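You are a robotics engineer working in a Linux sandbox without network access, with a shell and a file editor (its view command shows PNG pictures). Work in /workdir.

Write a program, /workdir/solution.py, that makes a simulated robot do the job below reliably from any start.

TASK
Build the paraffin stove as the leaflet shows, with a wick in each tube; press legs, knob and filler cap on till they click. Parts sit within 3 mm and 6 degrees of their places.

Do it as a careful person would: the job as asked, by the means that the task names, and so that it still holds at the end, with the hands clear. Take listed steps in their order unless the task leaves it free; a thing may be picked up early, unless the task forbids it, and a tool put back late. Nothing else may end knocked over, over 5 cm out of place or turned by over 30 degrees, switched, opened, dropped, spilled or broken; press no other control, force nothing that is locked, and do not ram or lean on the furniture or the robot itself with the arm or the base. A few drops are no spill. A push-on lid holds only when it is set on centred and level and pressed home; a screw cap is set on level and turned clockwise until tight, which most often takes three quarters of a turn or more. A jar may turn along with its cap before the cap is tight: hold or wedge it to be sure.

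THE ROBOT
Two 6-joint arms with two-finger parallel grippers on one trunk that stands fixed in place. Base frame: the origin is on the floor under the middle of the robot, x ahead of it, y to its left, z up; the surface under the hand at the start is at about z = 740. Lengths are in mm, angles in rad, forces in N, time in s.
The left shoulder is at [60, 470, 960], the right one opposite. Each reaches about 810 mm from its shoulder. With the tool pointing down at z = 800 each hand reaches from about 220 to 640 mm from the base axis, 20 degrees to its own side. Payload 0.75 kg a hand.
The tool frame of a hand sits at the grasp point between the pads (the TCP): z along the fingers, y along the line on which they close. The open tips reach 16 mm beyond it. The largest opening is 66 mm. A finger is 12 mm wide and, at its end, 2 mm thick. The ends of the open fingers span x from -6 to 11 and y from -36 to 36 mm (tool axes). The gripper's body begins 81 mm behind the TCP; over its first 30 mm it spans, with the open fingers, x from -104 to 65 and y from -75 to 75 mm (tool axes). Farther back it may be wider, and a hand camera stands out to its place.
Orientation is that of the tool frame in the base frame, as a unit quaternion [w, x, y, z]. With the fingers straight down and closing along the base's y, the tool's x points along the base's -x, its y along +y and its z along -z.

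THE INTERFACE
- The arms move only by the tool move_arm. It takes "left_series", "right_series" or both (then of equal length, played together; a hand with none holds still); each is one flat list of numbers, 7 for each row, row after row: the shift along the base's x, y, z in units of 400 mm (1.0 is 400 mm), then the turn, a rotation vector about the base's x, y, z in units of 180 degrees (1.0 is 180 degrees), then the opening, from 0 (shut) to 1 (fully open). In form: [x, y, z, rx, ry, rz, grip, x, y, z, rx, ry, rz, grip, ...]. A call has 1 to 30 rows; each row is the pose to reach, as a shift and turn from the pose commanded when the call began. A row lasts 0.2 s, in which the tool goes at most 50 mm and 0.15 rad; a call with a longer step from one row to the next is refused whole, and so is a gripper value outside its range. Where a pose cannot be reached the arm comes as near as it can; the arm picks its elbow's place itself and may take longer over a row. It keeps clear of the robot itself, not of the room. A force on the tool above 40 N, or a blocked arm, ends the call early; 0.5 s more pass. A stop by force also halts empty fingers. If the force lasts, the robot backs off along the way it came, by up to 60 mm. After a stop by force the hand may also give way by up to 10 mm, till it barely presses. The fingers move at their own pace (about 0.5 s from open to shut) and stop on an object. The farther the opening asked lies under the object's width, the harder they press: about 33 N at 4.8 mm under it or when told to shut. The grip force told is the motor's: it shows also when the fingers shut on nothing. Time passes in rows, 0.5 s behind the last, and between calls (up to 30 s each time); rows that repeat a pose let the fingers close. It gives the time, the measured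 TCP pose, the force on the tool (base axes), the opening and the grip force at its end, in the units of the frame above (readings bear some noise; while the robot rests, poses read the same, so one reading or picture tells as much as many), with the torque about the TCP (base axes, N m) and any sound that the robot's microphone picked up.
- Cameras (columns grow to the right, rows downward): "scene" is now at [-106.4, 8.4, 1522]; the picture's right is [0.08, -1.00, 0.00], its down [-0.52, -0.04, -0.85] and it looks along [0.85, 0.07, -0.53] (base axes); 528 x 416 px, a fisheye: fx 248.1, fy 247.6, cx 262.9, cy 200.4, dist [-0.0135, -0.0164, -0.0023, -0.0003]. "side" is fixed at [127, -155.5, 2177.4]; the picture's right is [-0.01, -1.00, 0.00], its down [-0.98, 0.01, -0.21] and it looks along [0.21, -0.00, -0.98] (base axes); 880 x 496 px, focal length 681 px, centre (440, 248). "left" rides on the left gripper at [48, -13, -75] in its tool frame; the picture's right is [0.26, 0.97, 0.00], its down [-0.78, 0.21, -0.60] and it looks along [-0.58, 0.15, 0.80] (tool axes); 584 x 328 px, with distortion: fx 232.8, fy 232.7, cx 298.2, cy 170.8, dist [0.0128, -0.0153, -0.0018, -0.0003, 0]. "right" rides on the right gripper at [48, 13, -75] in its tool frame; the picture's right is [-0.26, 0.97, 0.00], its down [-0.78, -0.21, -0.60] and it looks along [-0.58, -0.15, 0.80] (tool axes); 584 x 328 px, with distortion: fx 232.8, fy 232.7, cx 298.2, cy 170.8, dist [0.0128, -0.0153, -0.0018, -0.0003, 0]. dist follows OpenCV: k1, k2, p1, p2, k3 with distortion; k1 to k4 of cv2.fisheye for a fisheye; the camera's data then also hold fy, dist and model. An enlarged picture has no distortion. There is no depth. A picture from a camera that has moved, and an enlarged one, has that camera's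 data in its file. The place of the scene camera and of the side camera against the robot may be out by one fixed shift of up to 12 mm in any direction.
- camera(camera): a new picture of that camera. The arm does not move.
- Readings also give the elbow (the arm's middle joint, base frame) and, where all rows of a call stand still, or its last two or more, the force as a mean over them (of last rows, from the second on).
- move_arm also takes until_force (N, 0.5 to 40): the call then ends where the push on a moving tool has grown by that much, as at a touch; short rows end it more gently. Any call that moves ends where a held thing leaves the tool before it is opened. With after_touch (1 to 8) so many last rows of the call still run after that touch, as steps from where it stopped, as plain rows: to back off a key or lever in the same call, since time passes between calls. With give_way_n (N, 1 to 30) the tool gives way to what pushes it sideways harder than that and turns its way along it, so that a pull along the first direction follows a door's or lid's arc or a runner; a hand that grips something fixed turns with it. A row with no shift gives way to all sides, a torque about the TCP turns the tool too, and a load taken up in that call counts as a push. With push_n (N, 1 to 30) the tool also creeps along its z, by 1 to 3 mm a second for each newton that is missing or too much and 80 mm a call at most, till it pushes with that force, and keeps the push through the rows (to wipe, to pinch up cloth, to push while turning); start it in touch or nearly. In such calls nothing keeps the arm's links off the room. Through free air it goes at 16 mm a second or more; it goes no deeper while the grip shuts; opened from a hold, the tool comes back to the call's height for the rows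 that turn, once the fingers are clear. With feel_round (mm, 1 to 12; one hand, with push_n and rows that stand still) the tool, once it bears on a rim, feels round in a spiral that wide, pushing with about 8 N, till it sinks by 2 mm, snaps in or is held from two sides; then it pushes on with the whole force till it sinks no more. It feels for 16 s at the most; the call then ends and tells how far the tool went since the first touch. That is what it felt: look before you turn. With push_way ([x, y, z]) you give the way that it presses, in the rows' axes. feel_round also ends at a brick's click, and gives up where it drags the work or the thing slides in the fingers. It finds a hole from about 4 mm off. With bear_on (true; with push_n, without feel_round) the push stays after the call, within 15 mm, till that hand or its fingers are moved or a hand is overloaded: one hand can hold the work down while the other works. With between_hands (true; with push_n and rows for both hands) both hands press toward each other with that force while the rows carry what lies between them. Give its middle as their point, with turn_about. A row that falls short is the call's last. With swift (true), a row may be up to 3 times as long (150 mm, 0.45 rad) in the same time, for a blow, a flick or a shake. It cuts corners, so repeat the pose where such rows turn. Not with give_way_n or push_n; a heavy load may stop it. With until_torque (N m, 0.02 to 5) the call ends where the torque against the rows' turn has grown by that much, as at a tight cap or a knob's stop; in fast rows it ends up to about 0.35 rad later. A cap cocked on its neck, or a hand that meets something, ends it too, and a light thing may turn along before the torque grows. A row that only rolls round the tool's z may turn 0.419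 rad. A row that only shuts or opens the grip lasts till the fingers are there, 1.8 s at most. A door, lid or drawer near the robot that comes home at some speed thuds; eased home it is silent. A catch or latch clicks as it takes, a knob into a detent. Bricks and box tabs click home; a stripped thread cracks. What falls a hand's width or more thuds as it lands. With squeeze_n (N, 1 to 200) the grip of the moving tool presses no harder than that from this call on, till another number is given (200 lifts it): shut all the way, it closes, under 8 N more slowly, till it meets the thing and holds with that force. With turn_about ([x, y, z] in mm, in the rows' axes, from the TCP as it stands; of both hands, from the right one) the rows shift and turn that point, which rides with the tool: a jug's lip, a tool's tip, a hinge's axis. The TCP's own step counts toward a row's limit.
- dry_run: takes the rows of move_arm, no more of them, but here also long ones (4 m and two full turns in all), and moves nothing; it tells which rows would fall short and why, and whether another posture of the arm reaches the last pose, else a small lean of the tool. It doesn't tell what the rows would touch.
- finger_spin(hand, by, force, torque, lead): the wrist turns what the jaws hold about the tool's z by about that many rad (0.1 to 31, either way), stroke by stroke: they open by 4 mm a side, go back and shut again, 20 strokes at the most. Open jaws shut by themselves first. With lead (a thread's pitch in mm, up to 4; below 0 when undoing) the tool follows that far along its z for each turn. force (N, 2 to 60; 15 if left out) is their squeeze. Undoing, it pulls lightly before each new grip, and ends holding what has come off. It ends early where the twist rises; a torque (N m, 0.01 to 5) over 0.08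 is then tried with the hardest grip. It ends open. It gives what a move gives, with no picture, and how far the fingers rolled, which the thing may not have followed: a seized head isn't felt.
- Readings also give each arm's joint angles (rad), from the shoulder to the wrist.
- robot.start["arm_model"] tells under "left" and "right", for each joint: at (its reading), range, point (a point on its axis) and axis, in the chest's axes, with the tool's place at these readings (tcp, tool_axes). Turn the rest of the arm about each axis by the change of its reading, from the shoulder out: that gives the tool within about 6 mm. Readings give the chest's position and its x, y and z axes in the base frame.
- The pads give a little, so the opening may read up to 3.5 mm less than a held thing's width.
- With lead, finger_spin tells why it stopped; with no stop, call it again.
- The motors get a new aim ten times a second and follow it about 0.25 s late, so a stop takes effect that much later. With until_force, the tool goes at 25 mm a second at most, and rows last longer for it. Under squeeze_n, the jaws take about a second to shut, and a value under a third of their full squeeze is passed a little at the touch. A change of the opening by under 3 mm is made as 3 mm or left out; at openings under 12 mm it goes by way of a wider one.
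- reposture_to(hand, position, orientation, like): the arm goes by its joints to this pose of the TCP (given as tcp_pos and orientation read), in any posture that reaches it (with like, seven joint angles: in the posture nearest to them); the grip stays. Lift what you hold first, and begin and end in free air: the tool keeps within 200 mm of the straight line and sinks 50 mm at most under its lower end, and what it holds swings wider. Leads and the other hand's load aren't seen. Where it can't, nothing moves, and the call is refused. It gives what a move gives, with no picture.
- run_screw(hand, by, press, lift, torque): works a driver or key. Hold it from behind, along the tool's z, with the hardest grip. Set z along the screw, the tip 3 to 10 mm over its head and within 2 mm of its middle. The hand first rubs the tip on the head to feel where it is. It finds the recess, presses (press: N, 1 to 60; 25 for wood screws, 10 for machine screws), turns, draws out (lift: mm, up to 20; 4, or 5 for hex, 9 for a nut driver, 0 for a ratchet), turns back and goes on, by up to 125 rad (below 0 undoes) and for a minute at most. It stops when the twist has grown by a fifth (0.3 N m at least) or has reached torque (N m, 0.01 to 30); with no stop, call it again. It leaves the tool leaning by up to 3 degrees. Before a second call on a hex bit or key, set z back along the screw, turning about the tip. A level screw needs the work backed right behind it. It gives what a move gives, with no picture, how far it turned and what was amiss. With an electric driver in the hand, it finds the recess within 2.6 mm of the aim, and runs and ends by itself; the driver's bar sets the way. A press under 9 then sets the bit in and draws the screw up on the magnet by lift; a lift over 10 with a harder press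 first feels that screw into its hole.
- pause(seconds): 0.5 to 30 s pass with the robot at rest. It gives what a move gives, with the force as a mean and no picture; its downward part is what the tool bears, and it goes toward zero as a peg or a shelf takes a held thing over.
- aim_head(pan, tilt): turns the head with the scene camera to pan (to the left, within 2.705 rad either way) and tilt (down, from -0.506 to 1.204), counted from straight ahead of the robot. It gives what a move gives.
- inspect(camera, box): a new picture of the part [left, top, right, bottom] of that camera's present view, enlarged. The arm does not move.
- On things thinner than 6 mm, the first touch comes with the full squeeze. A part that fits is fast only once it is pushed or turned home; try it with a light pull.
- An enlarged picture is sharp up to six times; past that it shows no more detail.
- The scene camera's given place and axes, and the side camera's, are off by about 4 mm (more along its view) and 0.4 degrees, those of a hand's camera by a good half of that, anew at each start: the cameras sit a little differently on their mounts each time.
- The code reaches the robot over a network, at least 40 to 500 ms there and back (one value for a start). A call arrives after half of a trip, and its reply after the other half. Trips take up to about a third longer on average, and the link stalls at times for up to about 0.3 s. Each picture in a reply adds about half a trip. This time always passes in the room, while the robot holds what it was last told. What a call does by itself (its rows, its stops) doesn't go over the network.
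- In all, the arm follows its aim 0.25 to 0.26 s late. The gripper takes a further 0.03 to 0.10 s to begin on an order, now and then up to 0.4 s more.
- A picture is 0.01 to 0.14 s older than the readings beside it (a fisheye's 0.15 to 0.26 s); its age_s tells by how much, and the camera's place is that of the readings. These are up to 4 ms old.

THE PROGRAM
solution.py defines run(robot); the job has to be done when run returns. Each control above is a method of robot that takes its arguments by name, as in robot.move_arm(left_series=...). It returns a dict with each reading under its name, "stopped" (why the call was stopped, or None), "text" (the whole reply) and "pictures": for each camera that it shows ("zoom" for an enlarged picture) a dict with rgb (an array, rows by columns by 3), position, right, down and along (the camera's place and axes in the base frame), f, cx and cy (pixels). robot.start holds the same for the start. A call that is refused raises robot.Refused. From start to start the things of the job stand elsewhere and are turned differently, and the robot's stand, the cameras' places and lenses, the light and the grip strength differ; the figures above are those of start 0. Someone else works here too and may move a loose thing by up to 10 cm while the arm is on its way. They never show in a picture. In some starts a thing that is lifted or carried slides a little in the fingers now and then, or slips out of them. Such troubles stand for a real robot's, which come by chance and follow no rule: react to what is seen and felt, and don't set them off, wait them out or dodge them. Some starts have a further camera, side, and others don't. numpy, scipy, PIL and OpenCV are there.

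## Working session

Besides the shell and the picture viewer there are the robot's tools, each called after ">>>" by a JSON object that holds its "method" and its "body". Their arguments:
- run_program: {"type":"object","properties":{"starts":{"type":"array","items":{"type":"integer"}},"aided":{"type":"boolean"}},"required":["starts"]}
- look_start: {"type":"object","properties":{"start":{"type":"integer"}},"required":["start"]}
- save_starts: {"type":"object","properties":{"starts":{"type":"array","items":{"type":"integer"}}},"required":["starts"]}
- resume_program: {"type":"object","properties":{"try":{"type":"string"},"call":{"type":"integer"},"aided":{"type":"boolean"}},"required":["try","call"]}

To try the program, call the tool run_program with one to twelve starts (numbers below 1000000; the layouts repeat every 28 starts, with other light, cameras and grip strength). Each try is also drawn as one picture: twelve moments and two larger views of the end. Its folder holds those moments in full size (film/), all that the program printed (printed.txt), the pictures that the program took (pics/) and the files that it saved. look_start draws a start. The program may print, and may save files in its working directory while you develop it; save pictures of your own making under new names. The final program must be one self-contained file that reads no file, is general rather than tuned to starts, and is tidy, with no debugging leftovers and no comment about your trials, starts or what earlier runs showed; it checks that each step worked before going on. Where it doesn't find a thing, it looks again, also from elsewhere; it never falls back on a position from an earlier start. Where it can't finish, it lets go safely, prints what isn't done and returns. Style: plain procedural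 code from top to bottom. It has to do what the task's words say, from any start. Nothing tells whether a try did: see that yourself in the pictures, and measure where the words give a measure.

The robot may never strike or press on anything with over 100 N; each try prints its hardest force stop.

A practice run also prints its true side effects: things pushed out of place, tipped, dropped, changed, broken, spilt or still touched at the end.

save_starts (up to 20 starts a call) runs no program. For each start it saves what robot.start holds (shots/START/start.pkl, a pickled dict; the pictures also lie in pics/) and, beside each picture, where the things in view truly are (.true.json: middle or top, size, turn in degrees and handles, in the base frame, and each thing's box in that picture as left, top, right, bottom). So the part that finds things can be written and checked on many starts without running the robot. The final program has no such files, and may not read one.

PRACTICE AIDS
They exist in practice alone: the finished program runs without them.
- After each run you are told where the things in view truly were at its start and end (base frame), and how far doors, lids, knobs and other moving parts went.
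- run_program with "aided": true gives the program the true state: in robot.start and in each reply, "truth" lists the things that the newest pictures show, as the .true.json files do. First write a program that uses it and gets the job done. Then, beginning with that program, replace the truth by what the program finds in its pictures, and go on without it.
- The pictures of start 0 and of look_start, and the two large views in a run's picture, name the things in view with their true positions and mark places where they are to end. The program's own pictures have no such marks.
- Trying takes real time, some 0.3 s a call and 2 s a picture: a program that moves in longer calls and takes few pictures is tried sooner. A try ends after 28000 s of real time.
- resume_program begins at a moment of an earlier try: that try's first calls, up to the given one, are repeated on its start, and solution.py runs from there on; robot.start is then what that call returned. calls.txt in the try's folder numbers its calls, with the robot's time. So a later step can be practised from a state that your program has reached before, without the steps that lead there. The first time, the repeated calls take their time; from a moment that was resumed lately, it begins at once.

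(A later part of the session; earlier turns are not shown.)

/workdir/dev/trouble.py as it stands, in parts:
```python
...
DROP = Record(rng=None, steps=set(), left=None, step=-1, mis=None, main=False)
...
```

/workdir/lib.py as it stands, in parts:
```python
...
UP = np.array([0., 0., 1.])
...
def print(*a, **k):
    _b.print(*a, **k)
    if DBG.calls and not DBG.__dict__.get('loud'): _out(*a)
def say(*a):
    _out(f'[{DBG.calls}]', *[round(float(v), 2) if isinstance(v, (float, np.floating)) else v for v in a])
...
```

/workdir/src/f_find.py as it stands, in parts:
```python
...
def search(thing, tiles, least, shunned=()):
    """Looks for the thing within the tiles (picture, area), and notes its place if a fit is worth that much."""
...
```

>>> {"method": "run_program", "body": {"starts": [112,113,114,115,116,117,118,119,120,121]}}

```text
start 112: the program ran to its end; ended at 1922 s after 1095 calls; force stops 0; side effects: none; picture: runs/034_start112/film.png
truly, at the start (base frame, mm): stove tank middle [482.0, -171.0, 819.0], turned -90.0 degrees; glass fibre wick middle [320.0, 164.0, 793.0], turned -90.0 degrees; glass fibre wick middle [320.0, 128.0, 793.0], turned -90.0 degrees; glass fibre wick middle [320.0, 92.0, 793.0], turned -90.0 degrees; glass fibre wick middle [320.0, 56.0, 793.0], turned -90.0 degrees; glass fibre wick middle [365.0, 164.0, 793.0], turned -90.0 degrees; glass fibre wick middle [365.0, 128.0, 793.0], turned -90.0 degrees; glass fibre wick middle [365.0, 92.0, 793.0], turned -90.0 degrees; glass fibre wick middle [365.0, 56.0, 793.0], turned -90.0 degrees; inner sleeve middle [415.0, -346.0, 794.0], turned -90.0 degrees; outer sleeve middle [398.0, -492.0, 797.0], turned 93.0 degrees; wind shield middle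 [579.0, -466.0, 798.0], turned 98.0 degrees; flame spreader middle [325.0, -371.0, 766.0], turned -90.0 degrees; pot stand middle [510.0, 84.0, 775.0], turned -90.0 degrees; stove leg middle [320.0, 4.0, 840.0], turned -90.0 degrees; stove leg middle [320.0, -36.0, 840.0], turned -90.0 degrees
truly, at the end (base frame, mm): stove tank middle [483.0, -171.0, 819.0], turned -90.0 degrees; glass fibre wick middle [471.0, -206.0, 855.0], turned -133.0 degrees; glass fibre wick middle [521.0, -156.0, 855.0], turned -120.0 degrees; glass fibre wick middle [295.0, -58.0, 756.0], turned -3.0 degrees; glass fibre wick middle [521.0, -186.0, 855.0], turned -120.0 degrees; glass fibre wick middle [450.0, -185.0, 855.0], turned -141.0 degrees; glass fibre wick middle [500.0, -135.0, 855.0], turned -106.0 degrees; glass fibre wick middle [471.0, -134.0, 855.0], turned -142.0 degrees; glass fibre wick middle [501.0, -206.0, 855.0], turned -124.0 degrees; inner sleeve middle [487.0, -171.0, 920.0], turned -75.0 degrees; outer sleeve middle [487.0, -171.0, 923.0], turned 124.0 degrees; wind shield middle [485.0, -170.0, 924.0], turned 127.0 degrees; flame spreader middle [487.0, -170.0, 969.0], turned -60.0 degrees; pot stand middle [510.0, 84.0, 775.0], turned -90.0 degrees; stove leg middle [442.0, -94.0, 903.0], turned -104.0 degrees; stove leg middle [574.0, -171.0, 903.0], turned -118.0 degrees
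trying again: the filler cap has slipped out of the fingers
trying again: the wick has slipped out of the fingers
trying again: the wick cannot be gripped where it is
trying again: the wick cannot be gripped where it is
trying again: the wick cannot be gripped where it is
trying again: the wick cannot be gripped where it is
trying again: the wick cannot be gripped where it is
trying again: the wick cannot be gripped where it is
trying again: the wick cannot be gripped where it is
trying again: the wick cannot be gripped where it is
trying again: the wick cannot be gripped where it is
trying again: the wick cannot be gripped where it is
trying again: the wick cannot be gripped where it is
trying again: the wick cannot be gripped where it is
GAVE UP wick the wick could not be fitted
trying again: the leg has slipped out of the fingers
trying again: the leg is no longer where it was
trying again: the fingers missed the leg
trying again: the leg is no longer where it was
trying again: the leg is no longer where it was
trying again: the leg is no longer where it was
trying again: the leg is no longer where it was
trying again: the leg was not found
trying again: the leg is no longer where it was
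trying again: the leg is no longer where it was
trying again: the leg is no longer where it was
trying again: the leg is no longer where it was
trying again: the fingers missed the leg
GAVE UP leg the leg could not be fitted
the stove is built

start 113: the program ran to its end; ended at 2275 s after 1223 calls; force stops 0; side effects: none; picture: runs/034_start113/film.png
truly, at the start (base frame, mm): stove tank middle [532.0, 6.0, 819.0], turned -91.0 degrees; glass fibre wick middle [376.0, 343.0, 793.0], turned -91.0 degrees; glass fibre wick middle [375.0, 307.0, 793.0], turned -91.0 degrees; glass fibre wick middle [375.0, 271.0, 793.0], turned -91.0 degrees; glass fibre wick middle [374.0, 235.0, 793.0], turned -91.0 degrees; glass fibre wick middle [421.0, 343.0, 793.0], turned -91.0 degrees; glass fibre wick middle [420.0, 307.0, 793.0], turned -91.0 degrees; glass fibre wick middle [420.0, 271.0, 793.0], turned -91.0 degrees; glass fibre wick middle [419.0, 235.0, 793.0], turned -91.0 degrees; inner sleeve middle [462.0, -168.0, 794.0], turned -91.0 degrees; outer sleeve middle [449.0, -334.0, 797.0], turned 7.0 degrees; wind shield middle [662.0, -252.0, 798.0], turned -28.0 degrees; flame spreader middle [372.0, -192.0, 766.0], turned -91.0 degrees; pot stand middle [565.0, 260.0, 775.0], turned -91.0 degrees; stove leg middle [373.0, 183.0, 840.0], turned -91.0 degrees; stove leg middle [373.0, 143.0, 840.0], turned -91.0 degrees
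truly, at the end (base frame, mm): stove tank middle [532.0, 6.0, 819.0], turned -91.0 degrees; glass fibre wick middle [500.0, 22.0, 855.0], turned -164.0 degrees; glass fibre wick middle [571.0, 20.0, 855.0], turned -72.0 degrees; glass fibre wick middle [550.0, 42.0, 855.0], turned -76.0 degrees; glass fibre wick middle [521.0, 42.0, 855.0], turned -75.0 degrees; glass fibre wick middle [570.0, -10.0, 855.0], turned -60.0 degrees; glass fibre wick middle [548.0, -29.0, 855.0], turned -66.0 degrees; glass fibre wick middle [520.0, -29.0, 855.0], turned -55.0 degrees; glass fibre wick middle [499.0, -7.0, 855.0], turned -55.0 degrees; inner sleeve middle [536.0, 7.0, 920.0], turned -61.0 degrees; outer sleeve middle [536.0, 8.0, 924.0], turned -9.0 degrees; wind shield middle [534.0, 5.0, 924.0], turned 23.0 degrees; flame spreader middle [536.0, 7.0, 969.0], turned -103.0 degrees; pot stand middle [565.0, 260.0, 775.0], turned -91.0 degrees; stove leg middle [623.0, 4.0, 903.0], turned -34.0 degrees; stove leg middle [346.0, 26.0, 757.0], turned 17.0 degrees
trying again: the filler cap has slipped out of the fingers
trying again: the filler cap cannot be gripped where it is
trying again: the filler cap cannot be gripped where it is
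trying again: the filler cap cannot be gripped where it is
trying again: the filler cap cannot be gripped where it is
trying again: the filler cap cannot be gripped where it is
trying again: the filler cap cannot be gripped where it is
trying again: the filler cap cannot be gripped where it is
trying again: the filler cap cannot be gripped where it is
trying again: the filler cap cannot be gripped where it is
trying again: the filler cap cannot be gripped where it is
trying again: the filler cap cannot be gripped where it is
GAVE UP filler cap the filler cap could not be fitted
trying again: the wick has slipped out of the fingers
trying again: the wick has slipped out of the fingers
trying again: the wick lies otherwise than it seemed
trying again: the leg has slipped out of the fingers
trying again: the leg has slipped out of the fingers
trying again: the leg is no longer where it was
trying again: the leg is no longer where it was
trying again: the leg is no longer where it was
trying again: the leg lies otherwise than it seemed
trying again: the leg is no longer where it was
trying again: the leg is no longer where it was
trying again: the leg lies otherwise than it seemed
trying again: the leg lies otherwise than it seemed
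trying again: the leg is no longer where it was
trying again: the leg is no longer where it was
trying again: the leg is no longer where it was
GAVE UP leg the leg could not be fitted
trying again: the leg cannot be gripped where it is
trying again: the leg does not go home
trying again: the leg lies otherwise than it seemed
trying again: the leg cannot be gripped where it is
trying again: the leg cannot be gripped where it is
trying again: the leg cannot be gripped where it is
trying again: the leg is no longer where it was
trying again: the leg is no longer where it was
trying again: the leg lies otherwise than it seemed
trying again: the leg lies otherwise than it seemed
trying again: the leg is no longer where it was
GAVE UP leg the leg could not be fitted
the stove is built

start 114: the program ran to its end; ended at 2436 s after 1394 calls; force stops 0; side effects: none; picture: runs/034_start114/film.png
truly, at the start (base frame, mm): stove tank middle [482.0, -109.0, 819.0], turned -92.0 degrees; glass fibre wick middle [330.0, 230.0, 793.0], turned -92.0 degrees; glass fibre wick middle [329.0, 194.0, 793.0], turned -92.0 degrees; glass fibre wick middle [328.0, 158.0, 793.0], turned -92.0 degrees; glass fibre wick middle [327.0, 122.0, 793.0], turned -92.0 degrees; glass fibre wick middle [375.0, 229.0, 793.0], turned -92.0 degrees; glass fibre wick middle [374.0, 193.0, 793.0], turned -92.0 degrees; glass fibre wick middle [373.0, 157.0, 793.0], turned -92.0 degrees; glass fibre wick middle [372.0, 121.0, 793.0], turned -92.0 degrees; inner sleeve middle [411.0, -282.0, 794.0], turned -92.0 degrees; outer sleeve middle [408.0, -506.0, 794.0], turned -127.0 degrees; wind shield middle [534.0, -340.0, 798.0], turned -92.0 degrees; flame spreader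 middle [320.0, -305.0, 766.0], turned -92.0 degrees; pot stand middle [517.0, 145.0, 775.0], turned -92.0 degrees; stove leg middle [325.0, 70.0, 840.0], turned -92.0 degrees; stove leg middle [324.0, 30.0, 840.0], turned -92.0 degrees
truly, at the end (base frame, mm): stove tank middle [507.0, -148.0, 819.0], turned -91.0 degrees; glass fibre wick middle [545.0, -135.0, 855.0], turned 143.0 degrees; glass fibre wick middle [474.0, -162.0, 855.0], turned -120.0 degrees; glass fibre wick middle [545.0, -164.0, 855.0], turned -126.0 degrees; glass fibre wick middle [131.0, 113.0, 50.0], turned 69.0 degrees; glass fibre wick middle [524.0, -184.0, 855.0], turned 2.0 degrees; glass fibre wick middle [526.0, -113.0, 855.0], turned -71.0 degrees; glass fibre wick middle [496.0, -113.0, 855.0], turned -144.0 degrees; glass fibre wick middle [494.0, -184.0, 855.0], turned 160.0 degrees; inner sleeve middle [510.0, -148.0, 920.0], turned -76.0 degrees; outer sleeve middle [509.0, -148.0, 923.0], turned -69.0 degrees; wind shield middle [510.0, -148.0, 924.0], turned -75.0 degrees; flame spreader middle [511.0, -147.0, 969.0], turned -107.0 degrees; pot stand middle [511.0, -148.0, 991.0], turned -92.0 degrees; stove leg middle [464.0, -223.0, 903.0], turned -172.0 degrees; stove leg middle [468.0, -71.0, 903.0], turned -103.0 degrees
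trying again: the stove is no longer where it was
GAVE UP filler cap the filler cap could not be fitted
trying again: the knob has slipped out of the fingers
trying again: the fingers missed the wick
trying again: the wick has slipped out of the fingers
trying again: the wick has slipped out of the fingers
trying again: the wick is no longer where it was
trying again: the wick is no longer where it was
trying again: the wick is no longer where it was
trying again: the wick is no longer where it was
trying again: the wick cannot be gripped where it is
trying again: the wick cannot be gripped where it is
trying again: the fingers missed the wick
trying again: the fingers missed the wick
trying again: the fingers missed the wick
trying again: the fingers missed the wick
trying again: the wick is no longer where it was
trying again: the wick cannot be gripped where it is
trying again: the wick cannot be gripped where it is
GAVE UP wick the wick could not be fitted
trying again: the leg has slipped out of the fingers
trying again: the leg cannot be gripped where it is
the stove is built

start 115: the program ran to its end; ended at 2606 s after 1347 calls; force stops 0; side effects: st leg2 on the floor; st knob on the floor; picture: runs/034_start115/film.png
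truly, at the start (base frame, mm): stove tank middle [483.0, -113.0, 819.0], turned -89.0 degrees; glass fibre wick middle [317.0, 220.0, 793.0], turned -89.0 degrees; glass fibre wick middle [318.0, 184.0, 793.0], turned -89.0 degrees; glass fibre wick middle [318.0, 148.0, 793.0], turned -89.0 degrees; glass fibre wick middle [318.0, 112.0, 793.0], turned -89.0 degrees; glass fibre wick middle [362.0, 220.0, 793.0], turned -89.0 degrees; glass fibre wick middle [363.0, 184.0, 793.0], turned -89.0 degrees; glass fibre wick middle [363.0, 148.0, 793.0], turned -89.0 degrees; glass fibre wick middle [363.0, 112.0, 793.0], turned -89.0 degrees; inner sleeve middle [418.0, -289.0, 794.0], turned -89.0 degrees; outer sleeve middle [356.0, -509.0, 795.0], turned -22.0 degrees; wind shield middle [590.0, -406.0, 798.0], turned 147.0 degrees; flame spreader middle [302.0, -332.0, 766.0], turned -35.0 degrees; pot stand middle [508.0, 142.0, 775.0], turned -89.0 degrees; stove leg middle [319.0, 60.0, 840.0], turned -89.0 degrees; stove leg middle [319.0, 20.0, 840.0], turned -89.0 degrees
truly, at the end (base frame, mm): stove tank middle [483.0, -113.0, 819.0], turned -89.0 degrees; glass fibre wick middle [500.0, -77.0, 855.0], turned -58.0 degrees; glass fibre wick middle [451.0, -99.0, 855.0], turned 53.0 degrees; glass fibre wick middle [521.0, -98.0, 855.0], turned -105.0 degrees; glass fibre wick middle [521.0, -127.0, 855.0], turned -121.0 degrees; glass fibre wick middle [500.0, -149.0, 855.0], turned -166.0 degrees; glass fibre wick middle [513.0, 33.0, 756.0], turned 58.0 degrees; glass fibre wick middle [471.0, -149.0, 855.0], turned -137.0 degrees; glass fibre wick middle [470.0, -78.0, 855.0], turned -59.0 degrees; inner sleeve middle [486.0, -113.0, 920.0],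 turned -89.0 degrees; outer sleeve middle [487.0, -113.0, 923.0], turned 36.0 degrees; wind shield middle [486.0, -113.0, 924.0], turned 174.0 degrees; flame spreader middle [486.0, -113.0, 969.0], turned -37.0 degrees; pot stand middle [508.0, 142.0, 775.0], turned -89.0 degrees; stove leg middle [441.0, -38.0, 903.0], turned -104.0 degrees; stove leg middle [574.0, -112.0, 903.0], turned -115.0 degrees
trying again: the knob has slipped out of the fingers
trying again: the knob is no longer where it was
trying again: the knob was not found
trying again: the knob was not found
trying again: the knob was not found
trying again: the knob was not found
trying again: the knob was not found
trying again: the knob was not found
trying again: the knob was not found
trying again: the knob was not found
trying again: the knob was not found
trying again: the knob was not found
GAVE UP knob the knob could not be fitted
trying again: the wick has slipped out of the fingers
trying again: there is no place for the wick
trying again: the wick has slipped out of the fingers
trying again: the wick cannot be gripped where it is
trying again: the wick cannot be gripped where it is
trying again: the wick cannot be gripped where it is
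trying again: the wick cannot be gripped where it is
trying again: the wick cannot be gripped where it is
trying again: the wick cannot be gripped where it is
trying again: the wick cannot be gripped where it is
trying again: the wick cannot be gripped where it is
trying again: the wick cannot be gripped where it is
trying again: the wick cannot be gripped where it is
trying again: the wick cannot be gripped where it is
trying again: the wick cannot be gripped where it is
GAVE UP wick the wick could not be fitted
trying again: the wick cannot be gripped where it is
trying again: the wick cannot be gripped where it is
trying again: the wick cannot be gripped where it is
trying again: the wick cannot be gripped where it is
trying again: the wick cannot be gripped where it is
trying again: the wick cannot be gripped where it is
trying again: the leg has slipped out of the fingers
trying again: the leg cannot be gripped where it is
trying again: the leg cannot be gripped where it is
trying again: the leg cannot be gripped where it is
trying again: the leg cannot be gripped where it is
trying again: the leg cannot be gripped where it is
trying again: the leg cannot be gripped where it is
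trying again: the leg cannot be gripped where it is
trying again: the leg cannot be gripped where it is
trying again: the leg cannot be gripped where it is
trying again: the leg cannot be gripped where it is
trying again: the leg cannot be gripped where it is
trying again: the leg cannot be gripped where it is
GAVE UP leg the leg could not be fitted
the stove is built

start 116: the program ran to its end; ended at 1734 s after 1135 calls; force stops 0; side effects: none; picture: runs/034_start116/film.png
truly, at the start (base frame, mm): stove tank middle [486.0, -56.0, 819.0], turned -92.0 degrees; glass fibre wick middle [333.0, 283.0, 793.0], turned -92.0 degrees; glass fibre wick middle [332.0, 247.0, 793.0], turned -92.0 degrees; glass fibre wick middle [331.0, 211.0, 793.0], turned -92.0 degrees; glass fibre wick middle [330.0, 175.0, 793.0], turned -92.0 degrees; glass fibre wick middle [378.0, 282.0, 793.0], turned -92.0 degrees; glass fibre wick middle [377.0, 246.0, 793.0], turned -92.0 degrees; glass fibre wick middle [376.0, 210.0, 793.0], turned -92.0 degrees; glass fibre wick middle [375.0, 174.0, 793.0], turned -92.0 degrees; inner sleeve middle [414.0, -229.0, 794.0], turned -92.0 degrees; outer sleeve middle [353.0, -445.0, 795.0], turned 115.0 degrees; wind shield middle [572.0, -293.0, 798.0], turned 42.0 degrees; flame spreader middle [323.0, -252.0, 766.0], turned -92.0 degrees; pot stand middle [521.0, 198.0, 775.0], turned -92.0 degrees; stove leg middle [329.0, 123.0, 840.0], turned -92.0 degrees; stove leg middle [328.0, 83.0, 840.0], turned -92.0 degrees
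truly, at the end (base frame, mm): stove tank middle [448.0, -15.0, 819.0], turned -92.0 degrees; glass fibre wick middle [485.0, -31.0, 855.0], turned -131.0 degrees; glass fibre wick middle [486.0, -2.0, 855.0], turned -84.0 degrees; glass fibre wick middle [467.0, 19.0, 855.0], turned -79.0 degrees; glass fibre wick middle [437.0, 20.0, 855.0], turned -82.0 degrees; glass fibre wick middle [402.0, 323.0, 756.0], turned -162.0 degrees; glass fibre wick middle [464.0, -52.0, 855.0], turned -56.0 degrees; glass fibre wick middle [435.0, -51.0, 855.0], turned -89.0 degrees; glass fibre wick middle [357.0, 65.0, 756.0], turned -20.0 degrees; inner sleeve middle [451.0, -15.0, 920.0], turned -62.0 degrees; outer sleeve middle [451.0, -14.0, 923.0], turned 128.0 degrees; wind shield middle [452.0, -16.0, 924.0], turned 91.0 degrees; flame spreader middle [451.0, -16.0, 969.0], turned -121.0 degrees; pot stand middle [449.0, -15.0, 991.0], turned -92.0 degrees; stove leg middle [409.0, 62.0, 903.0], turned 135.0 degrees; stove leg middle [404.0, -90.0, 903.0], turned -107.0 degrees
trying again: the right arm could not be calibrated
trying again: the filler cap has slipped out of the fingers
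trying again: the wick has slipped out of the fingers
trying again: the wick has slipped out of the fingers
trying again: the wick cannot be gripped where it is
trying again: the wick cannot be gripped where it is
trying again: the wick cannot be gripped where it is
trying again: the wick cannot be gripped where it is
trying again: the wick cannot be gripped where it is
trying again: the wick cannot be gripped where it is
trying again: the wick cannot be gripped where it is
trying again: the wick cannot be gripped where it is
trying again: the wick cannot be gripped where it is
trying again: the wick cannot be gripped where it is
trying again: the wick cannot be gripped where it is
GAVE UP wick the wick could not be fitted
trying again: the wick is no longer where it was
trying again: the wick was not found
trying again: the wick cannot be gripped where it is
trying again: the wick cannot be gripped where it is
trying again: the wick cannot be gripped where it is
trying again: the wick cannot be gripped where it is
trying again: the wick cannot be gripped where it is
trying again: the wick cannot be gripped where it is
trying again: the wick cannot be gripped where it is
trying again: the wick cannot be gripped where it is
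trying again: the wick cannot be gripped where it is
trying again: the wick cannot be gripped where it is
GAVE UP wick the wick could not be fitted
trying again: the outer sleeve has slipped out of the fingers
trying again: the leg has slipped out of the fingers
trying again: the pot stand cannot be handed over
trying again: the pot stand lies otherwise than it seemed
the stove is built

start 117: the program ran to its end; ended at 1657 s after 1105 calls; force stops 0; side effects: none; picture: runs/034_start117/film.png
truly, at the start (base frame, mm): stove tank middle [484.0, 55.0, 819.0], turned -91.0 degrees; glass fibre wick middle [325.0, 392.0, 793.0], turned -91.0 degrees; glass fibre wick middle [325.0, 356.0, 793.0], turned -91.0 degrees; glass fibre wick middle [325.0, 320.0, 793.0], turned -91.0 degrees; glass fibre wick middle [324.0, 284.0, 793.0], turned -91.0 degrees; glass fibre wick middle [370.0, 391.0, 793.0], turned -91.0 degrees; glass fibre wick middle [370.0, 355.0, 793.0], turned -91.0 degrees; glass fibre wick middle [370.0, 319.0, 793.0], turned -91.0 degrees; glass fibre wick middle [369.0, 283.0, 793.0], turned -91.0 degrees; inner sleeve middle [416.0, -119.0, 794.0], turned -91.0 degrees; outer sleeve middle [424.0, -220.0, 797.0], turned -179.0 degrees; wind shield middle [577.0, -215.0, 798.0], turned 171.0 degrees; flame spreader middle [325.0, -143.0, 766.0], turned -91.0 degrees; pot stand middle [515.0, 310.0, 775.0], turned -91.0 degrees; stove leg middle [324.0, 232.0, 840.0], turned -91.0 degrees; stove leg middle [324.0, 192.0, 840.0], turned -91.0 degrees
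truly, at the end (base frame, mm): stove tank middle [484.0, 55.0, 819.0], turned -90.0 degrees; glass fibre wick middle [522.0, 40.0, 855.0], turned -117.0 degrees; glass fibre wick middle [523.0, 69.0, 855.0], turned -107.0 degrees; glass fibre wick middle [472.0, 20.0, 855.0], turned -95.0 degrees; glass fibre wick middle [472.0, 90.0, 855.0], turned -85.0 degrees; glass fibre wick middle [450.0, 40.0, 855.0], turned 146.0 degrees; glass fibre wick middle [502.0, 19.0, 855.0], turned -77.0 degrees; glass fibre wick middle [501.0, 90.0, 855.0], turned -98.0 degrees; glass fibre wick middle [451.0, 70.0, 855.0], turned -84.0 degrees; inner sleeve middle [487.0, 55.0, 920.0], turned -73.0 degrees; outer sleeve middle [486.0, 56.0, 923.0], turned 147.0 degrees; wind shield middle [487.0, 56.0, 924.0], turned -107.0 degrees; flame spreader middle [487.0, 55.0, 969.0], turned -75.0 degrees; pot stand middle [515.0, 311.0, 775.0], turned -91.0 degrees; stove leg middle [443.0, 131.0, 903.0], turned -75.0 degrees; stove leg middle [515.0, 247.0, 757.0], turned -82.0 degrees
trying again: the knob has slipped out of the fingers
trying again: the knob is no longer where it was
trying again: the wick has slipped out of the fingers
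trying again: the wick has slipped out of the fingers
trying again: the wick cannot be gripped where it is
trying again: the fingers missed the wick
trying again: the fingers missed the wick
trying again: the wick cannot be gripped where it is
trying again: the wick lies otherwise than it seemed
trying again: the fingers missed the wick
trying again: the fingers missed the wick
trying again: the fingers missed the wick
trying again: the fingers missed the wick
trying again: the wick is no longer where it was
trying again: the wind shield has slipped out of the fingers
trying again: the leg has slipped out of the fingers
trying again: the leg has slipped out of the fingers
trying again: the leg is no longer where it was
trying again: the leg is no longer where it was
trying again: the leg cannot be gripped where it is
trying again: the leg cannot be gripped where it is
trying again: the leg cannot be gripped where it is
trying again: the leg cannot be gripped where it is
trying again: the leg cannot be gripped where it is
trying again: the leg cannot be gripped where it is
trying again: the leg cannot be gripped where it is
trying again: the leg cannot be gripped where it is
trying again: the leg cannot be gripped where it is
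trying again: the leg cannot be gripped where it is
GAVE UP leg the leg could not be fitted
the stove is built

start 118: the program ran to its end; ended at 2550 s after 1295 calls; force stops 0; side effects: none; picture: runs/034_start118/film.png
truly, at the start (base frame, mm): stove tank middle [490.0, -54.0, 819.0], turned -91.0 degrees; glass fibre wick middle [333.0, 283.0, 793.0], turned -91.0 degrees; glass fibre wick middle [333.0, 247.0, 793.0], turned -91.0 degrees; glass fibre wick middle [332.0, 211.0, 793.0], turned -91.0 degrees; glass fibre wick middle [331.0, 175.0, 793.0], turned -91.0 degrees; glass fibre wick middle [378.0, 282.0, 793.0], turned -91.0 degrees; glass fibre wick middle [378.0, 246.0, 793.0], turned -91.0 degrees; glass fibre wick middle [377.0, 210.0, 793.0], turned -91.0 degrees; glass fibre wick middle [376.0, 174.0, 793.0], turned -91.0 degrees; inner sleeve middle [420.0, -228.0, 794.0], turned -91.0 degrees; outer sleeve middle [342.0, -421.0, 797.0], turned 175.0 degrees; wind shield middle [577.0, -355.0, 798.0], turned 173.0 degrees; flame spreader middle [329.0, -252.0, 766.0], turned -91.0 degrees; pot stand middle [522.0, 200.0, 775.0], turned -91.0 degrees; stove leg middle [331.0, 123.0, 840.0], turned -91.0 degrees; stove leg middle [330.0, 83.0, 840.0], turned -91.0 degrees
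truly, at the end (base frame, mm): stove tank middle [498.0, -72.0, 819.0], turned -99.0 degrees; glass fibre wick middle [538.0, -62.0, 855.0], turned -85.0 degrees; glass fibre wick middle [520.0, -39.0, 855.0], turned -61.0 degrees; glass fibre wick middle [481.0, -106.0, 855.0], turned -68.0 degrees; glass fibre wick middle [462.0, -81.0, 855.0], turned -61.0 degrees; glass fibre wick middle [533.0, -91.0, 855.0], turned -62.0 degrees; glass fibre wick middle [543.0, 0.0, 818.0], turned -122.0 degrees; glass fibre wick middle [506.0, 112.0, 756.0], turned -112.0 degrees; glass fibre wick middle [492.0, -35.0, 855.0], turned -55.0 degrees; inner sleeve middle [501.0, -72.0, 920.0], turned -99.0 degrees; outer sleeve middle [501.0, -72.0, 923.0], turned -2.0 degrees; wind shield middle [501.0, -72.0, 924.0], turned -163.0 degrees; flame spreader middle [501.0, -72.0, 969.0], turned -129.0 degrees; pot stand middle [519.0, 204.0, 775.0], turned -87.0 degrees; stove leg middle [468.0, 10.0, 903.0], turned -72.0 degrees; stove leg middle [121.0, -166.0, 51.0], turned -63.0 degrees
trying again: the filler cap has slipped out of the fingers
trying again: the filler cap is no longer where it was
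trying again: the wick has slipped out of the fingers
trying again: the fingers missed the wick
trying again: the fingers missed the wick
trying again: the fingers missed the wick
trying again: the fingers missed the wick
trying again: the fingers missed the wick
trying again: the fingers missed the wick
trying again: the fingers missed the wick
trying again: the fingers missed the wick
trying again: the fingers missed the wick
trying again: the fingers missed the wick
trying again: the fingers missed the wick
GAVE UP wick the wick could not be fitted
trying again: the wick has slipped out of the fingers
trying again: the wick cannot be gripped where it is
trying again: the wick cannot be gripped where it is
trying again: the wick cannot be gripped where it is
trying again: the wick cannot be gripped where it is
trying again: the wick is no longer where it was
trying again: the fingers missed the wick
trying again: the fingers missed the wick
trying again: the wick cannot be gripped where it is
trying again: the wick cannot be gripped where it is
trying again: the wick cannot be gripped where it is
trying again: the wick is no longer where it was
trying again: the wick cannot be gripped where it is
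GAVE UP wick the wick could not be fitted
trying again: the outer sleeve has slipped out of the fingers
trying again: the leg has slipped out of the fingers
trying again: the leg is no longer where it was
trying again: the leg is no longer where it was
trying again: the leg was not found
trying again: the leg is no longer where it was
trying again: the fingers missed the leg
trying again: the leg is no longer where it was
trying again: the leg was not found
trying again: the leg is no longer where it was
trying again: the leg cannot be gripped where it is
trying again: the leg lies otherwise than it seemed
trying again: the leg lies otherwise than it seemed
GAVE UP leg the leg could not be fitted
the stove is built

start 119: the program ran to its end; ended at 3332 s after 1844 calls; force stops 0; side effects: none; picture: runs/034_start119/film.png
truly, at the start (base frame, mm): stove tank middle [480.0, -70.0, 819.0], turned -90.0 degrees; glass fibre wick middle [318.0, 265.0, 793.0], turned -90.0 degrees; glass fibre wick middle [318.0, 229.0, 793.0], turned -90.0 degrees; glass fibre wick middle [318.0, 193.0, 793.0], turned -90.0 degrees; glass fibre wick middle [318.0, 157.0, 793.0], turned -90.0 degrees; glass fibre wick middle [363.0, 265.0, 793.0], turned -90.0 degrees; glass fibre wick middle [363.0, 229.0, 793.0], turned -90.0 degrees; glass fibre wick middle [363.0, 193.0, 793.0], turned -90.0 degrees; glass fibre wick middle [363.0, 157.0, 793.0], turned -90.0 degrees; inner sleeve middle [410.0, -290.0, 794.0], turned 134.0 degrees; outer sleeve middle [386.0, -477.0, 793.0], turned -38.0 degrees; wind shield middle [568.0, -338.0, 798.0], turned 155.0 degrees; flame spreader middle [323.0, -270.0, 766.0], turned -90.0 degrees; pot stand middle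 [508.0, 185.0, 775.0], turned -90.0 degrees; stove leg middle [318.0, 105.0, 840.0], turned -90.0 degrees; stove leg middle [318.0, 65.0, 840.0], turned -90.0 degrees
truly, at the end (base frame, mm): stove tank middle [481.0, -69.0, 819.0], turned -90.0 degrees; glass fibre wick middle [521.0, -54.0, 855.0], turned -67.0 degrees; glass fibre wick middle [449.0, -84.0, 855.0], turned 73.0 degrees; glass fibre wick middle [469.0, -104.0, 856.0], turned -58.0 degrees; glass fibre wick middle [464.0, -44.0, 886.0], turned -141.0 degrees; glass fibre wick middle [520.0, -84.0, 855.0], turned -69.0 degrees; glass fibre wick middle [498.0, -104.0, 855.0], turned -58.0 degrees; glass fibre wick middle [500.0, -33.0, 855.0], turned -47.0 degrees; glass fibre wick middle [470.0, -33.0, 856.0], turned -78.0 degrees; inner sleeve middle [486.0, -68.0, 921.0], turned 156.0 degrees; outer sleeve middle [434.0, -248.0, 797.0], turned -112.0 degrees; wind shield middle [484.0, -70.0, 924.0], turned -179.0 degrees; flame spreader middle [465.0, -119.0, 913.0], turned 51.0 degrees; pot stand middle [508.0, 185.0, 775.0], turned -90.0 degrees; stove leg middle [441.0, 8.0, 903.0], turned -63.0 degrees; stove leg middle [123.0, -184.0, 51.0], turned 153.0 degrees
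 wick cannot be gripped where it is
trying again: the wick cannot be gripped where it is
trying again: the wick cannot be gripped where it is
trying again: the wick cannot be gripped where it is
trying again: the wick cannot be gripped where it is
trying again: the wick cannot be gripped where it is
trying again: the wick cannot be gripped where it is
trying again: the wick cannot be gripped where it is
trying again: the wick cannot be gripped where it is
trying again: the wick cannot be gripped where it is
GAVE UP wick the wick could not be fitted
trying again: the outer sleeve does not go home
trying again: the outer sleeve does not go home
trying again: the outer sleeve does not go home
trying again: the outer sleeve does not go home
trying again: the outer sleeve does not go home
trying again: the outer sleeve does not go home
trying again: the outer sleeve does not go home
trying again: the outer sleeve does not go home
trying again: the outer sleeve does not go home
GAVE UP outer sleeve the outer sleeve could not be fitted
trying again: the flame spreader has slipped out of the fingers
trying again: the flame spreader cannot be gripped where it is
trying again: the flame spreader cannot be gripped where it is
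trying again: the flame spreader is no longer where it was
trying again: the flame spreader is no longer where it was
trying again: the flame spreader is no longer where it was
trying again: the flame spreader cannot be gripped where it is
trying again: the flame spreader cannot be gripped where it is
trying again: the flame spreader cannot be gripped where it is
trying again: the flame spreader cannot be gripped where it is
trying again: the flame spreader cannot be gripped where it is
trying again: the flame spreader cannot be gripped where it is
GAVE UP flame spreader the flame spreader could not be fitted
trying again: the leg has slipped out of the fingers
trying again: the leg is no longer where it was
trying again: the leg was not found
trying again: the leg is no longer where it was
trying again: the leg cannot be gripped where it is
trying again: the leg cannot be gripped where it is
trying again: the leg cannot be gripped where it is
trying again: the leg cannot be gripped where it is
trying again: the leg cannot be gripped where it is
trying again: the leg is no longer where it was
trying again: the leg is no longer where it was
trying again: the leg is no longer where it was
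GAVE UP leg the leg could not be fitted
the stove is built

start 120: the program ran to its end; ended at 2130 s after 1187 calls; force stops 1, the hardest at 45 N; side effects: st leg2 on the floor; st knob on the floor; picture: runs/034_start120/film.png
truly, at the start (base frame, mm): stove tank middle [490.0, 28.0, 819.0], turned -91.0 degrees; glass fibre wick middle [334.0, 366.0, 793.0], turned -91.0 degrees; glass fibre wick middle [333.0, 330.0, 793.0], turned -91.0 degrees; glass fibre wick middle [333.0, 294.0, 793.0], turned -91.0 degrees; glass fibre wick middle [332.0, 258.0, 793.0], turned -91.0 degrees; glass fibre wick middle [379.0, 365.0, 793.0], turned -91.0 degrees; glass fibre wick middle [378.0, 329.0, 793.0], turned -91.0 degrees; glass fibre wick middle [378.0, 293.0, 793.0], turned -91.0 degrees; glass fibre wick middle [377.0, 257.0, 793.0], turned -91.0 degrees; inner sleeve middle [424.0, -168.0, 794.0], turned 10.0 degrees; outer sleeve middle [367.0, -330.0, 797.0], turned 113.0 degrees; wind shield middle [594.0, -206.0, 798.0], turned -6.0 degrees; flame spreader middle [329.0, -169.0, 766.0], turned -91.0 degrees; pot stand middle [523.0, 282.0, 775.0], turned -91.0 degrees; stove leg middle [331.0, 206.0, 840.0], turned -91.0 degrees; stove leg middle [330.0, 166.0, 840.0], turned -91.0 degrees
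truly, at the end (base frame, mm): stove tank middle [473.0, 169.0, 827.0], turned -111.0 degrees; glass fibre wick middle [504.0, 139.0, 861.0], turned -166.0 degrees; glass fibre wick middle [477.0, 127.0, 860.0], turned -114.0 degrees; glass fibre wick middle [450.0, 138.0, 860.0], turned -89.0 degrees; glass fibre wick middle [437.0, 164.0, 862.0], turned -124.0 degrees; glass fibre wick middle [448.0, 192.0, 864.0], turned -94.0 degrees; glass fibre wick middle [514.0, 167.0, 863.0], turned -114.0 degrees; glass fibre wick middle [503.0, 194.0, 864.0], turned -115.0 degrees; glass fibre wick middle [475.0, 203.0, 865.0], turned -86.0 degrees; inner sleeve middle [477.0, 160.0, 927.0], turned -43.0 degrees; outer sleeve middle [476.0, 142.0, 934.0], turned 90.0 degrees; wind shield middle [484.0, 146.0, 936.0], turned -41.0 degrees; flame spreader middle [476.0, 156.0, 975.0], turned -143.0 degrees; pot stand middle [539.0, 365.0, 776.0], turned -81.0 degrees; stove leg middle [558.0, 131.0, 907.0], turned -70.0 degrees; stove leg middle [462.0, 249.0, 915.0], turned -93.0 degrees
trying again: the knob has slipped out of the fingers
trying again: the knob is no longer where it was
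trying again: the knob was not found
trying again: the knob is no longer where it was
trying again: the knob was not found
trying again: the knob is no longer where it was
trying again: the knob was not found
trying again: the knob is no longer where it was
trying again: the knob was not found
trying again: the knob is no longer where it was
trying again: the knob was not found
trying again: the knob is no longer where it was
GAVE UP knob the knob could not be fitted
trying again: the wick has slipped out of the fingers
trying again: the wick has slipped out of the fingers
trying again: the leg has slipped out of the fingers
trying again: the leg is no longer where it was
trying again: the leg is no longer where it was
trying again: the stove is no longer where it was
trying again: the left arm was held up
trying again: the leg has slipped out of the fingers
trying again: the tank was not found
trying again: the tank was not found
trying again: the tank was not found
trying again: the tank was not found
trying again: the tank was not found
trying again: the tank was not found
GAVE UP leg the leg could not be fitted
the stove is built

start 121: the program ran to its end; ended at 2526 s after 1369 calls; force stops 0; side effects: st wick1 on the floor; st outer on the floor; picture: runs/034_start121/film.png
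truly, at the start (base frame, mm): stove tank middle [488.0, -34.0, 819.0], turned -91.0 degrees; glass fibre wick middle [329.0, 303.0, 793.0], turned -91.0 degrees; glass fibre wick middle [329.0, 267.0, 793.0], turned -91.0 degrees; glass fibre wick middle [328.0, 231.0, 793.0], turned -91.0 degrees; glass fibre wick middle [328.0, 195.0, 793.0], turned -91.0 degrees; glass fibre wick middle [374.0, 302.0, 793.0], turned -91.0 degrees; glass fibre wick middle [374.0, 266.0, 793.0], turned -91.0 degrees; glass fibre wick middle [373.0, 230.0, 793.0], turned -91.0 degrees; glass fibre wick middle [373.0, 194.0, 793.0], turned -91.0 degrees; inner sleeve middle [414.0, -245.0, 794.0], turned -27.0 degrees; outer sleeve middle [366.0, -356.0, 797.0], turned -170.0 degrees; wind shield middle [573.0, -358.0, 798.0], turned 109.0 degrees; flame spreader middle [329.0, -232.0, 766.0], turned -91.0 degrees; pot stand middle [518.0, 221.0, 775.0], turned -91.0 degrees; stove leg middle [328.0, 143.0, 840.0], turned -91.0 degrees; stove leg middle [327.0, 103.0, 840.0], turned -91.0 degrees
truly, at the end (base frame, mm): stove tank middle [488.0, -34.0, 819.0], turned -90.0 degrees; glass fibre wick middle [527.0, -20.0, 855.0], turned -75.0 degrees; glass fibre wick middle [168.0, 326.0, 4.0], turned -91.0 degrees; glass fibre wick middle [455.0, -49.0, 855.0], turned -4.0 degrees; glass fibre wick middle [476.0, -69.0, 855.0], turned -42.0 degrees; glass fibre wick middle [526.0, -48.0, 855.0], turned -60.0 degrees; glass fibre wick middle [505.0, -69.0, 855.0], turned -108.0 degrees; glass fibre wick middle [506.0, 2.0, 855.0], turned -81.0 degrees; glass fibre wick middle [456.0, -19.0, 855.0], turned -19.0 degrees; inner sleeve middle [492.0, -34.0, 920.0], turned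 0.0 degrees; outer sleeve middle [504.0, -1048.0, 50.0], turned -178.0 degrees; wind shield middle [491.0, -35.0, 924.0], turned 132.0 degrees; flame spreader middle [492.0, -34.0, 969.0], turned -45.0 degrees; pot stand middle [518.0, 221.0, 775.0], turned -91.0 degrees; stove leg middle [413.0, 105.0, 840.0], turned -86.0 degrees; stove leg middle [448.0, 43.0, 903.0], turned -86.0 degrees
otherwise than it seemed
trying again: the fingers missed the wick
trying again: the wick has slipped out of the fingers
trying again: the wick lies otherwise than it seemed
trying again: the wick lies otherwise than it seemed
trying again: the wick is no longer where it was
trying again: the fingers missed the wick
trying again: the wick lies otherwise than it seemed
trying again: the fingers missed the wick
trying again: the fingers missed the wick
trying again: the fingers missed the wick
trying again: the fingers missed the wick
trying again: the wick cannot be gripped where it is
trying again: the wick cannot be gripped where it is
trying again: the wick cannot be gripped where it is
trying again: the wick cannot be gripped where it is
trying again: the wick cannot be gripped where it is
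GAVE UP wick the wick could not be fitted
trying again: the wick lies otherwise than it seemed
trying again: the fingers missed the wick
trying again: the wick cannot be gripped where it is
trying again: the fingers missed the wick
trying again: the wick has slipped out of the fingers
trying again: the outer sleeve has slipped out of the fingers
trying again: the outer sleeve is no longer where it was
trying again: the outer sleeve is no longer where it was
trying again: the outer sleeve is no longer where it was
trying again: the outer sleeve is no longer where it was
trying again: the outer sleeve is no longer where it was
trying again: the outer sleeve is no longer where it was
trying again: the outer sleeve is no longer where it was
trying again: the outer sleeve is no longer where it was
trying again: the outer sleeve is no longer where it was
trying again: the outer sleeve is no longer where it was
trying again: the outer sleeve is no longer where it was
GAVE UP outer sleeve the outer sleeve could not be fitted
trying again: the leg has slipped out of the fingers
trying again: the leg cannot be gripped where it is
trying again: the leg is no longer where it was
trying again: the leg is no longer where it was
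trying again: the leg is no longer where it was
trying again: the leg is no longer where it was
trying again: the leg was not found
trying again: the fingers missed the leg
trying again: the fingers missed the leg
trying again: the fingers missed the leg
trying again: the leg lies otherwise than it seemed
trying again: the leg is no longer where it was
trying again: the leg is no longer where it was
GAVE UP leg the leg could not be fitted
the stove is built
```

```bash
cd /workdir; grep -v " fit" runs/034_start114/say.txt | sed -n '10,62p' | cut -c1-150
```

```text
[101] examine filler cap [ 265. -123.  753.] [-0.49 -0.    0.87]
[112] pick_up filler cap right -2.5 t30d h11 width 28.1 [2.8, 4.9, -1.1]
trying again: the stove is no longer where it was
[133] set_down filler cap [313.38 -72.4  751.82] [0. 0. 1.]
[144] pick_up filler cap right 3.7 t10u h11 width 27.3 [5.8, 6.7, -1.0]
[152] set_down filler cap [309.39 -93.92 751.82] [0. 0. 1.]
[162] pick_up filler cap right 6.3 t20d h11 width 27.3 [4.1, 5.2, -1.7]
[170] set_down filler cap [ 296.76 -103.98  751.82] [0. 0. 1.]
[180] pick_up filler cap right 6.9 t10d h11 width 27.3 [-2.1, -4.4, -1.7]
[187] set_down filler cap [ 314.12 -135.29  751.82] [0. 0. 1.]
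[198] pick_up filler cap right 6.7 t0d h11 width 27.3 [5.5, 6.3, -2.4]
[208] set_down filler cap [ 346.28 -108.26  751.82] [0. 0. 1.]
[217] pick_up filler cap right 4.2 t10u h11 width 28.1 [2.8, 4.4, -0.5]
[225] set_down filler cap [322.92 -89.77 751.82] [0. 0. 1.]
[237] pick_up filler cap right 5.2 t10u h11 width 27.3 [0.7, -1.0, -0.7]
[245] set_down filler cap [ 305.16 -155.19  751.83] [0. 0. 1.]
[254] pick_up filler cap right 8.1 t20d h11 width 27.3 [-6.3, -9.2, -1.9]
[260] set_down filler cap [ 333.03 -131.73  751.82] [0. 0. 1.]
[269] pick_up filler cap right 6.8 t10d h11 width 28.1 [0.9, 2.2, -0.9]
[275] set_down filler cap [ 330.03 -135.53  751.82] [0. 0. 1.]
[286] pick_up filler cap right 5.5 t10u h11 width 27.3 [-5.6, -7.4, -1.2]
[292] set_down filler cap [ 335.62 -149.64  751.82] [0. 0. 1.]
[301] pick_up filler cap right 5.7 t0u h11 width 27.3 [1.0, 3.1, -1.9]
[307] set_down filler cap [ 359.21 -157.5   751.82] [0. 0. 1.]
[320] examine knob [ 296. -204.  760.] [-0.84  0.54  0.01]
[331] pick_up knob right -6.7 t75d h14 width 17.9 [-1.7, -1.3, -2.9]
[333] DROP knob [-154.  118.  257.]
[334] SOUND heard: thud
trying again: the knob has slipped out of the fingers
[342] state f_342
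[342] search_fallen knob [389. -77. 770.] [-0.52 -0.02  0.85] 2 14.0
[351] examine knob [398. -81. 762.] [ 0.46 -0.89 -0.  ]
[362] pick_up knob right -15.1 t105u h13 width 17.6 [-4.7, -5.7, -2.0]
[370] set_down knob [ 293.89 -365.74  761.35] [-0.4   0.92  0.  ]
[379] pick_up knob right -1.5 t65d h14 width 17.6 [2.4, 2.9, -1.5]
[390] measure [-1.86 -1.42 24.02] [-0.15  0.47]
[392] enter True [-0.55 -0.03  5.35] [-0.24  0.01] [2.1, 0.5, -4.2]
[394] SOUND heard: snap
[395] press True 6 [-0.08  0.42  0.1 ]
[397] === DONE knob 1 time 791.9 real 1607.55
[397] state s1_397
trying again: the fingers missed the wick
[419] pick_up wick right -3.2 t50d h73 width 6.6 [-1.3, -7.2, -1.0]
[422] DROP wick [-90. 191. 423.]
[423] SOUND heard: thud, thud, thud, thud
[424] SOUND heard: thud
trying again: the wick has slipped out of the fingers
[434] state f_434
[434] search_fallen wick not found
[434] search wick not found
[438] search wick not found
[441] search wick not found
[444] search wick not found
```

```bash
cd /workdir; for s in 112 113 114 115 116 117 118 119 120 121; do python3 - $s <<'E'
import sys,re
L=[l for l in open(f'runs/034_start{sys.argv[1]}/say.txt') if ' fit' not in l[:14]]
out=[];cur=None
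for l in L:
    m=re.search(r'(DROP|MISSEAT) (.*?) \[',l)
    if m: cur=[m[1][0]+':'+m[2].split()[0],0] if cur is None else [cur[0]+'+'+m[1][0],cur[1]]
    if cur and 'trying' in l: cur[1]+=1
    if cur and ('=== DONE' in l or 'GAVE UP' in l): out.append(f"{cur[0]}{'' if 'DONE' in l else ' FAIL'}({cur[1]})"); cur=None
print(sys.argv[1],' '.join(out))
E
done
```

```text
112 D:filler(1) D:wick(1) D:leg(1)
113 D:filler FAIL(12) D:wick(1) D:wick(2) M:flame(0) D:leg(1) D:leg FAIL(12)
114 D:knob(1) D:wick(1) D:wick(2) M:wind(0) D:leg(2)
115 D:knob FAIL(12) D:wick(2) D:wick(1) D:leg(1)
116 D:filler(1) D:wick(1) D:wick FAIL(12) D:outer(1) D:leg(1) M:pot(0)
117 D:knob(2) D:wick(1) D:wick(1) M:inner(0) D:leg(1)
118 D:filler(2) D:wick FAIL(12) D:wick(1) D:outer(1) M:flame(0) D:leg FAIL(12)
119 D:knob(1) D:wick(1) D:wick(1) D:flame FAIL(12) D:leg FAIL(12)
120 D:knob FAIL(12) D:wick(1) D:wick(1) M:wind(0) D:leg FAIL(12)
121 D:knob(2) D:wick(1) D:wick(3) M:inner(0) D:outer FAIL(12) D:leg(1)
```

```bash
cd /workdir; tail -qn1 runs/034_*/say.txt | cut -c1-60; stat -c '%y %n' runs/033_start100/solution.py runs/033_start111/film.png dev/trouble.py runs/034_start112/film.png runs/034_start119/film.png runs/034_start121/film.png | cut -c12-19,36-; for s in 118 120; do echo == $s; grep -v " fit\|state" runs/034_start$s/say.txt | awk '/DROP leg/{f=1} f' | cut -c1-130 | head -42; done
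```

```text
[1095] real time 4548.7 {'reposture_to': 1042, 'aim_head': 1
[1219] real time 4960.06 {'reposture_to': 1122, 'aim_head': 
[1390] real time 5432.05 {'reposture_to': 1474, 'aim_head': 
[1347] real time 5228.88 {'reposture_to': 1569, 'aim_head': 
[1135] real time 3605.28 {'reposture_to': 868, 'aim_head': 2
[1105] real time 3383.51 {'reposture_to': 721, 'aim_head': 2
[1294] real time 5410.4 {'reposture_to': 1366, 'aim_head': 1
[1844] real time 7856.96 {'reposture_to': 1880, 'aim_head': 
[1187] real time 4891.02 {'reposture_to': 1117, 'aim_head': 
[1366] real time 5256.96 {'reposture_to': 1321, 'aim_head': 
04:00:04 runs/033_start100/solution.py
00:00:00 runs/033_start111/film.png
05:31:27 dev/trouble.py
00:00:00 runs/034_start112/film.png
00:00:00 runs/034_start119/film.png
00:00:00 runs/034_start121/film.png
== 118
[1051] DROP leg [-109.  -26.  255.]
[1052] SOUND heard: thud, thud, thud
trying again: the leg has slipped out of the fingers
[1060] search_fallen leg [331.  57. 796.] [-0.04  1.    0.09] 30 11.2
trying again: the leg is no longer where it was
[1084] search_fallen leg [ 357. -436.  752.] [ 0.99 -0.08 -0.11] 30 10.1
[1091] examine leg [ 368. -436.  751.] [ 1.   -0.02  0.  ]
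trying again: the leg is no longer where it was
[1104] search_fallen leg not found
[1104] search leg not found
[1107] search leg not found
[1110] search leg not found
[1113] search leg not found
[1115] search leg not found
[1119] search leg not found
[1122] search leg not found
[1125] search leg not found
[1127] search leg not found
[1129] search leg not found
[1131] search leg not found
[1134] search leg not found
[1136] search leg not found
trying again: the leg was not found
[1146] search_fallen leg [349.  65. 770.] [ 0.08  0.99 -0.09] 30 11.6
trying again: the leg is no longer where it was
[1166] search_fallen leg [ 378. -434.  756.] [-0.98  0.1   0.14] 30 8.9
[1173] examine leg [ 372. -435.  750.] [-1.    0.02 -0.  ]
trying again: the fingers missed the leg
trying again: the leg is no longer where it was
[1197] search_fallen leg not found
[1197] search leg not found
[1201] search leg not found
[1204] search leg not found
[1206] search leg not found
[1208] search leg not found
[1210] search leg not found
[1213] search leg not found
[1215] search leg not found
[1217] search leg not found
[1220] search leg not found
[1223] search leg not found
[1225] search leg not found
== 120
[1000] DROP leg [-159.   66.  189.]
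[1001] SOUND heard: thud
[1002] SOUND heard: thud, thud
trying again: the leg has slipped out of the fingers
[1011] search_fallen leg [ 610. -201.  757.] [0.   1.   0.04] 30 28.0
trying again: the leg is no longer where it was
[1032] search_fallen leg [ 425. -357.  750.] [ 0.99 -0.05 -0.11] 30 11.6
[1038] examine leg [ 405. -355.  751.] [ 1.   -0.02 -0.  ]
trying again: the leg is no longer where it was
[1051] search_fallen leg [453.  96. 909.] [0.26 0.05 0.96] 30 4.5
[1059] examine leg [459. 104. 902.] [0.03 0.01 1.  ]
[1069] pick_up leg left -2.7 t80d h161 width 8.6 [6.0, -15.1, -23.8]
trying again: the stove is no longer where it was
[1071] STOPPED reposture_to stopped (left hand): F 45 N ; the commanded pose is now the measured one
trying again: the left arm was held up
[1072] STOPPED reposture_to stopped (left hand): the held thing left the tool; the commanded pose is now the measured one
trying again: the leg has slipped out of the fingers
trying again: the tank was not found
trying again: the tank was not found
trying again: the tank was not found
trying again: the tank was not found
trying again: the tank was not found
trying again: the tank was not found
the stove is built
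```

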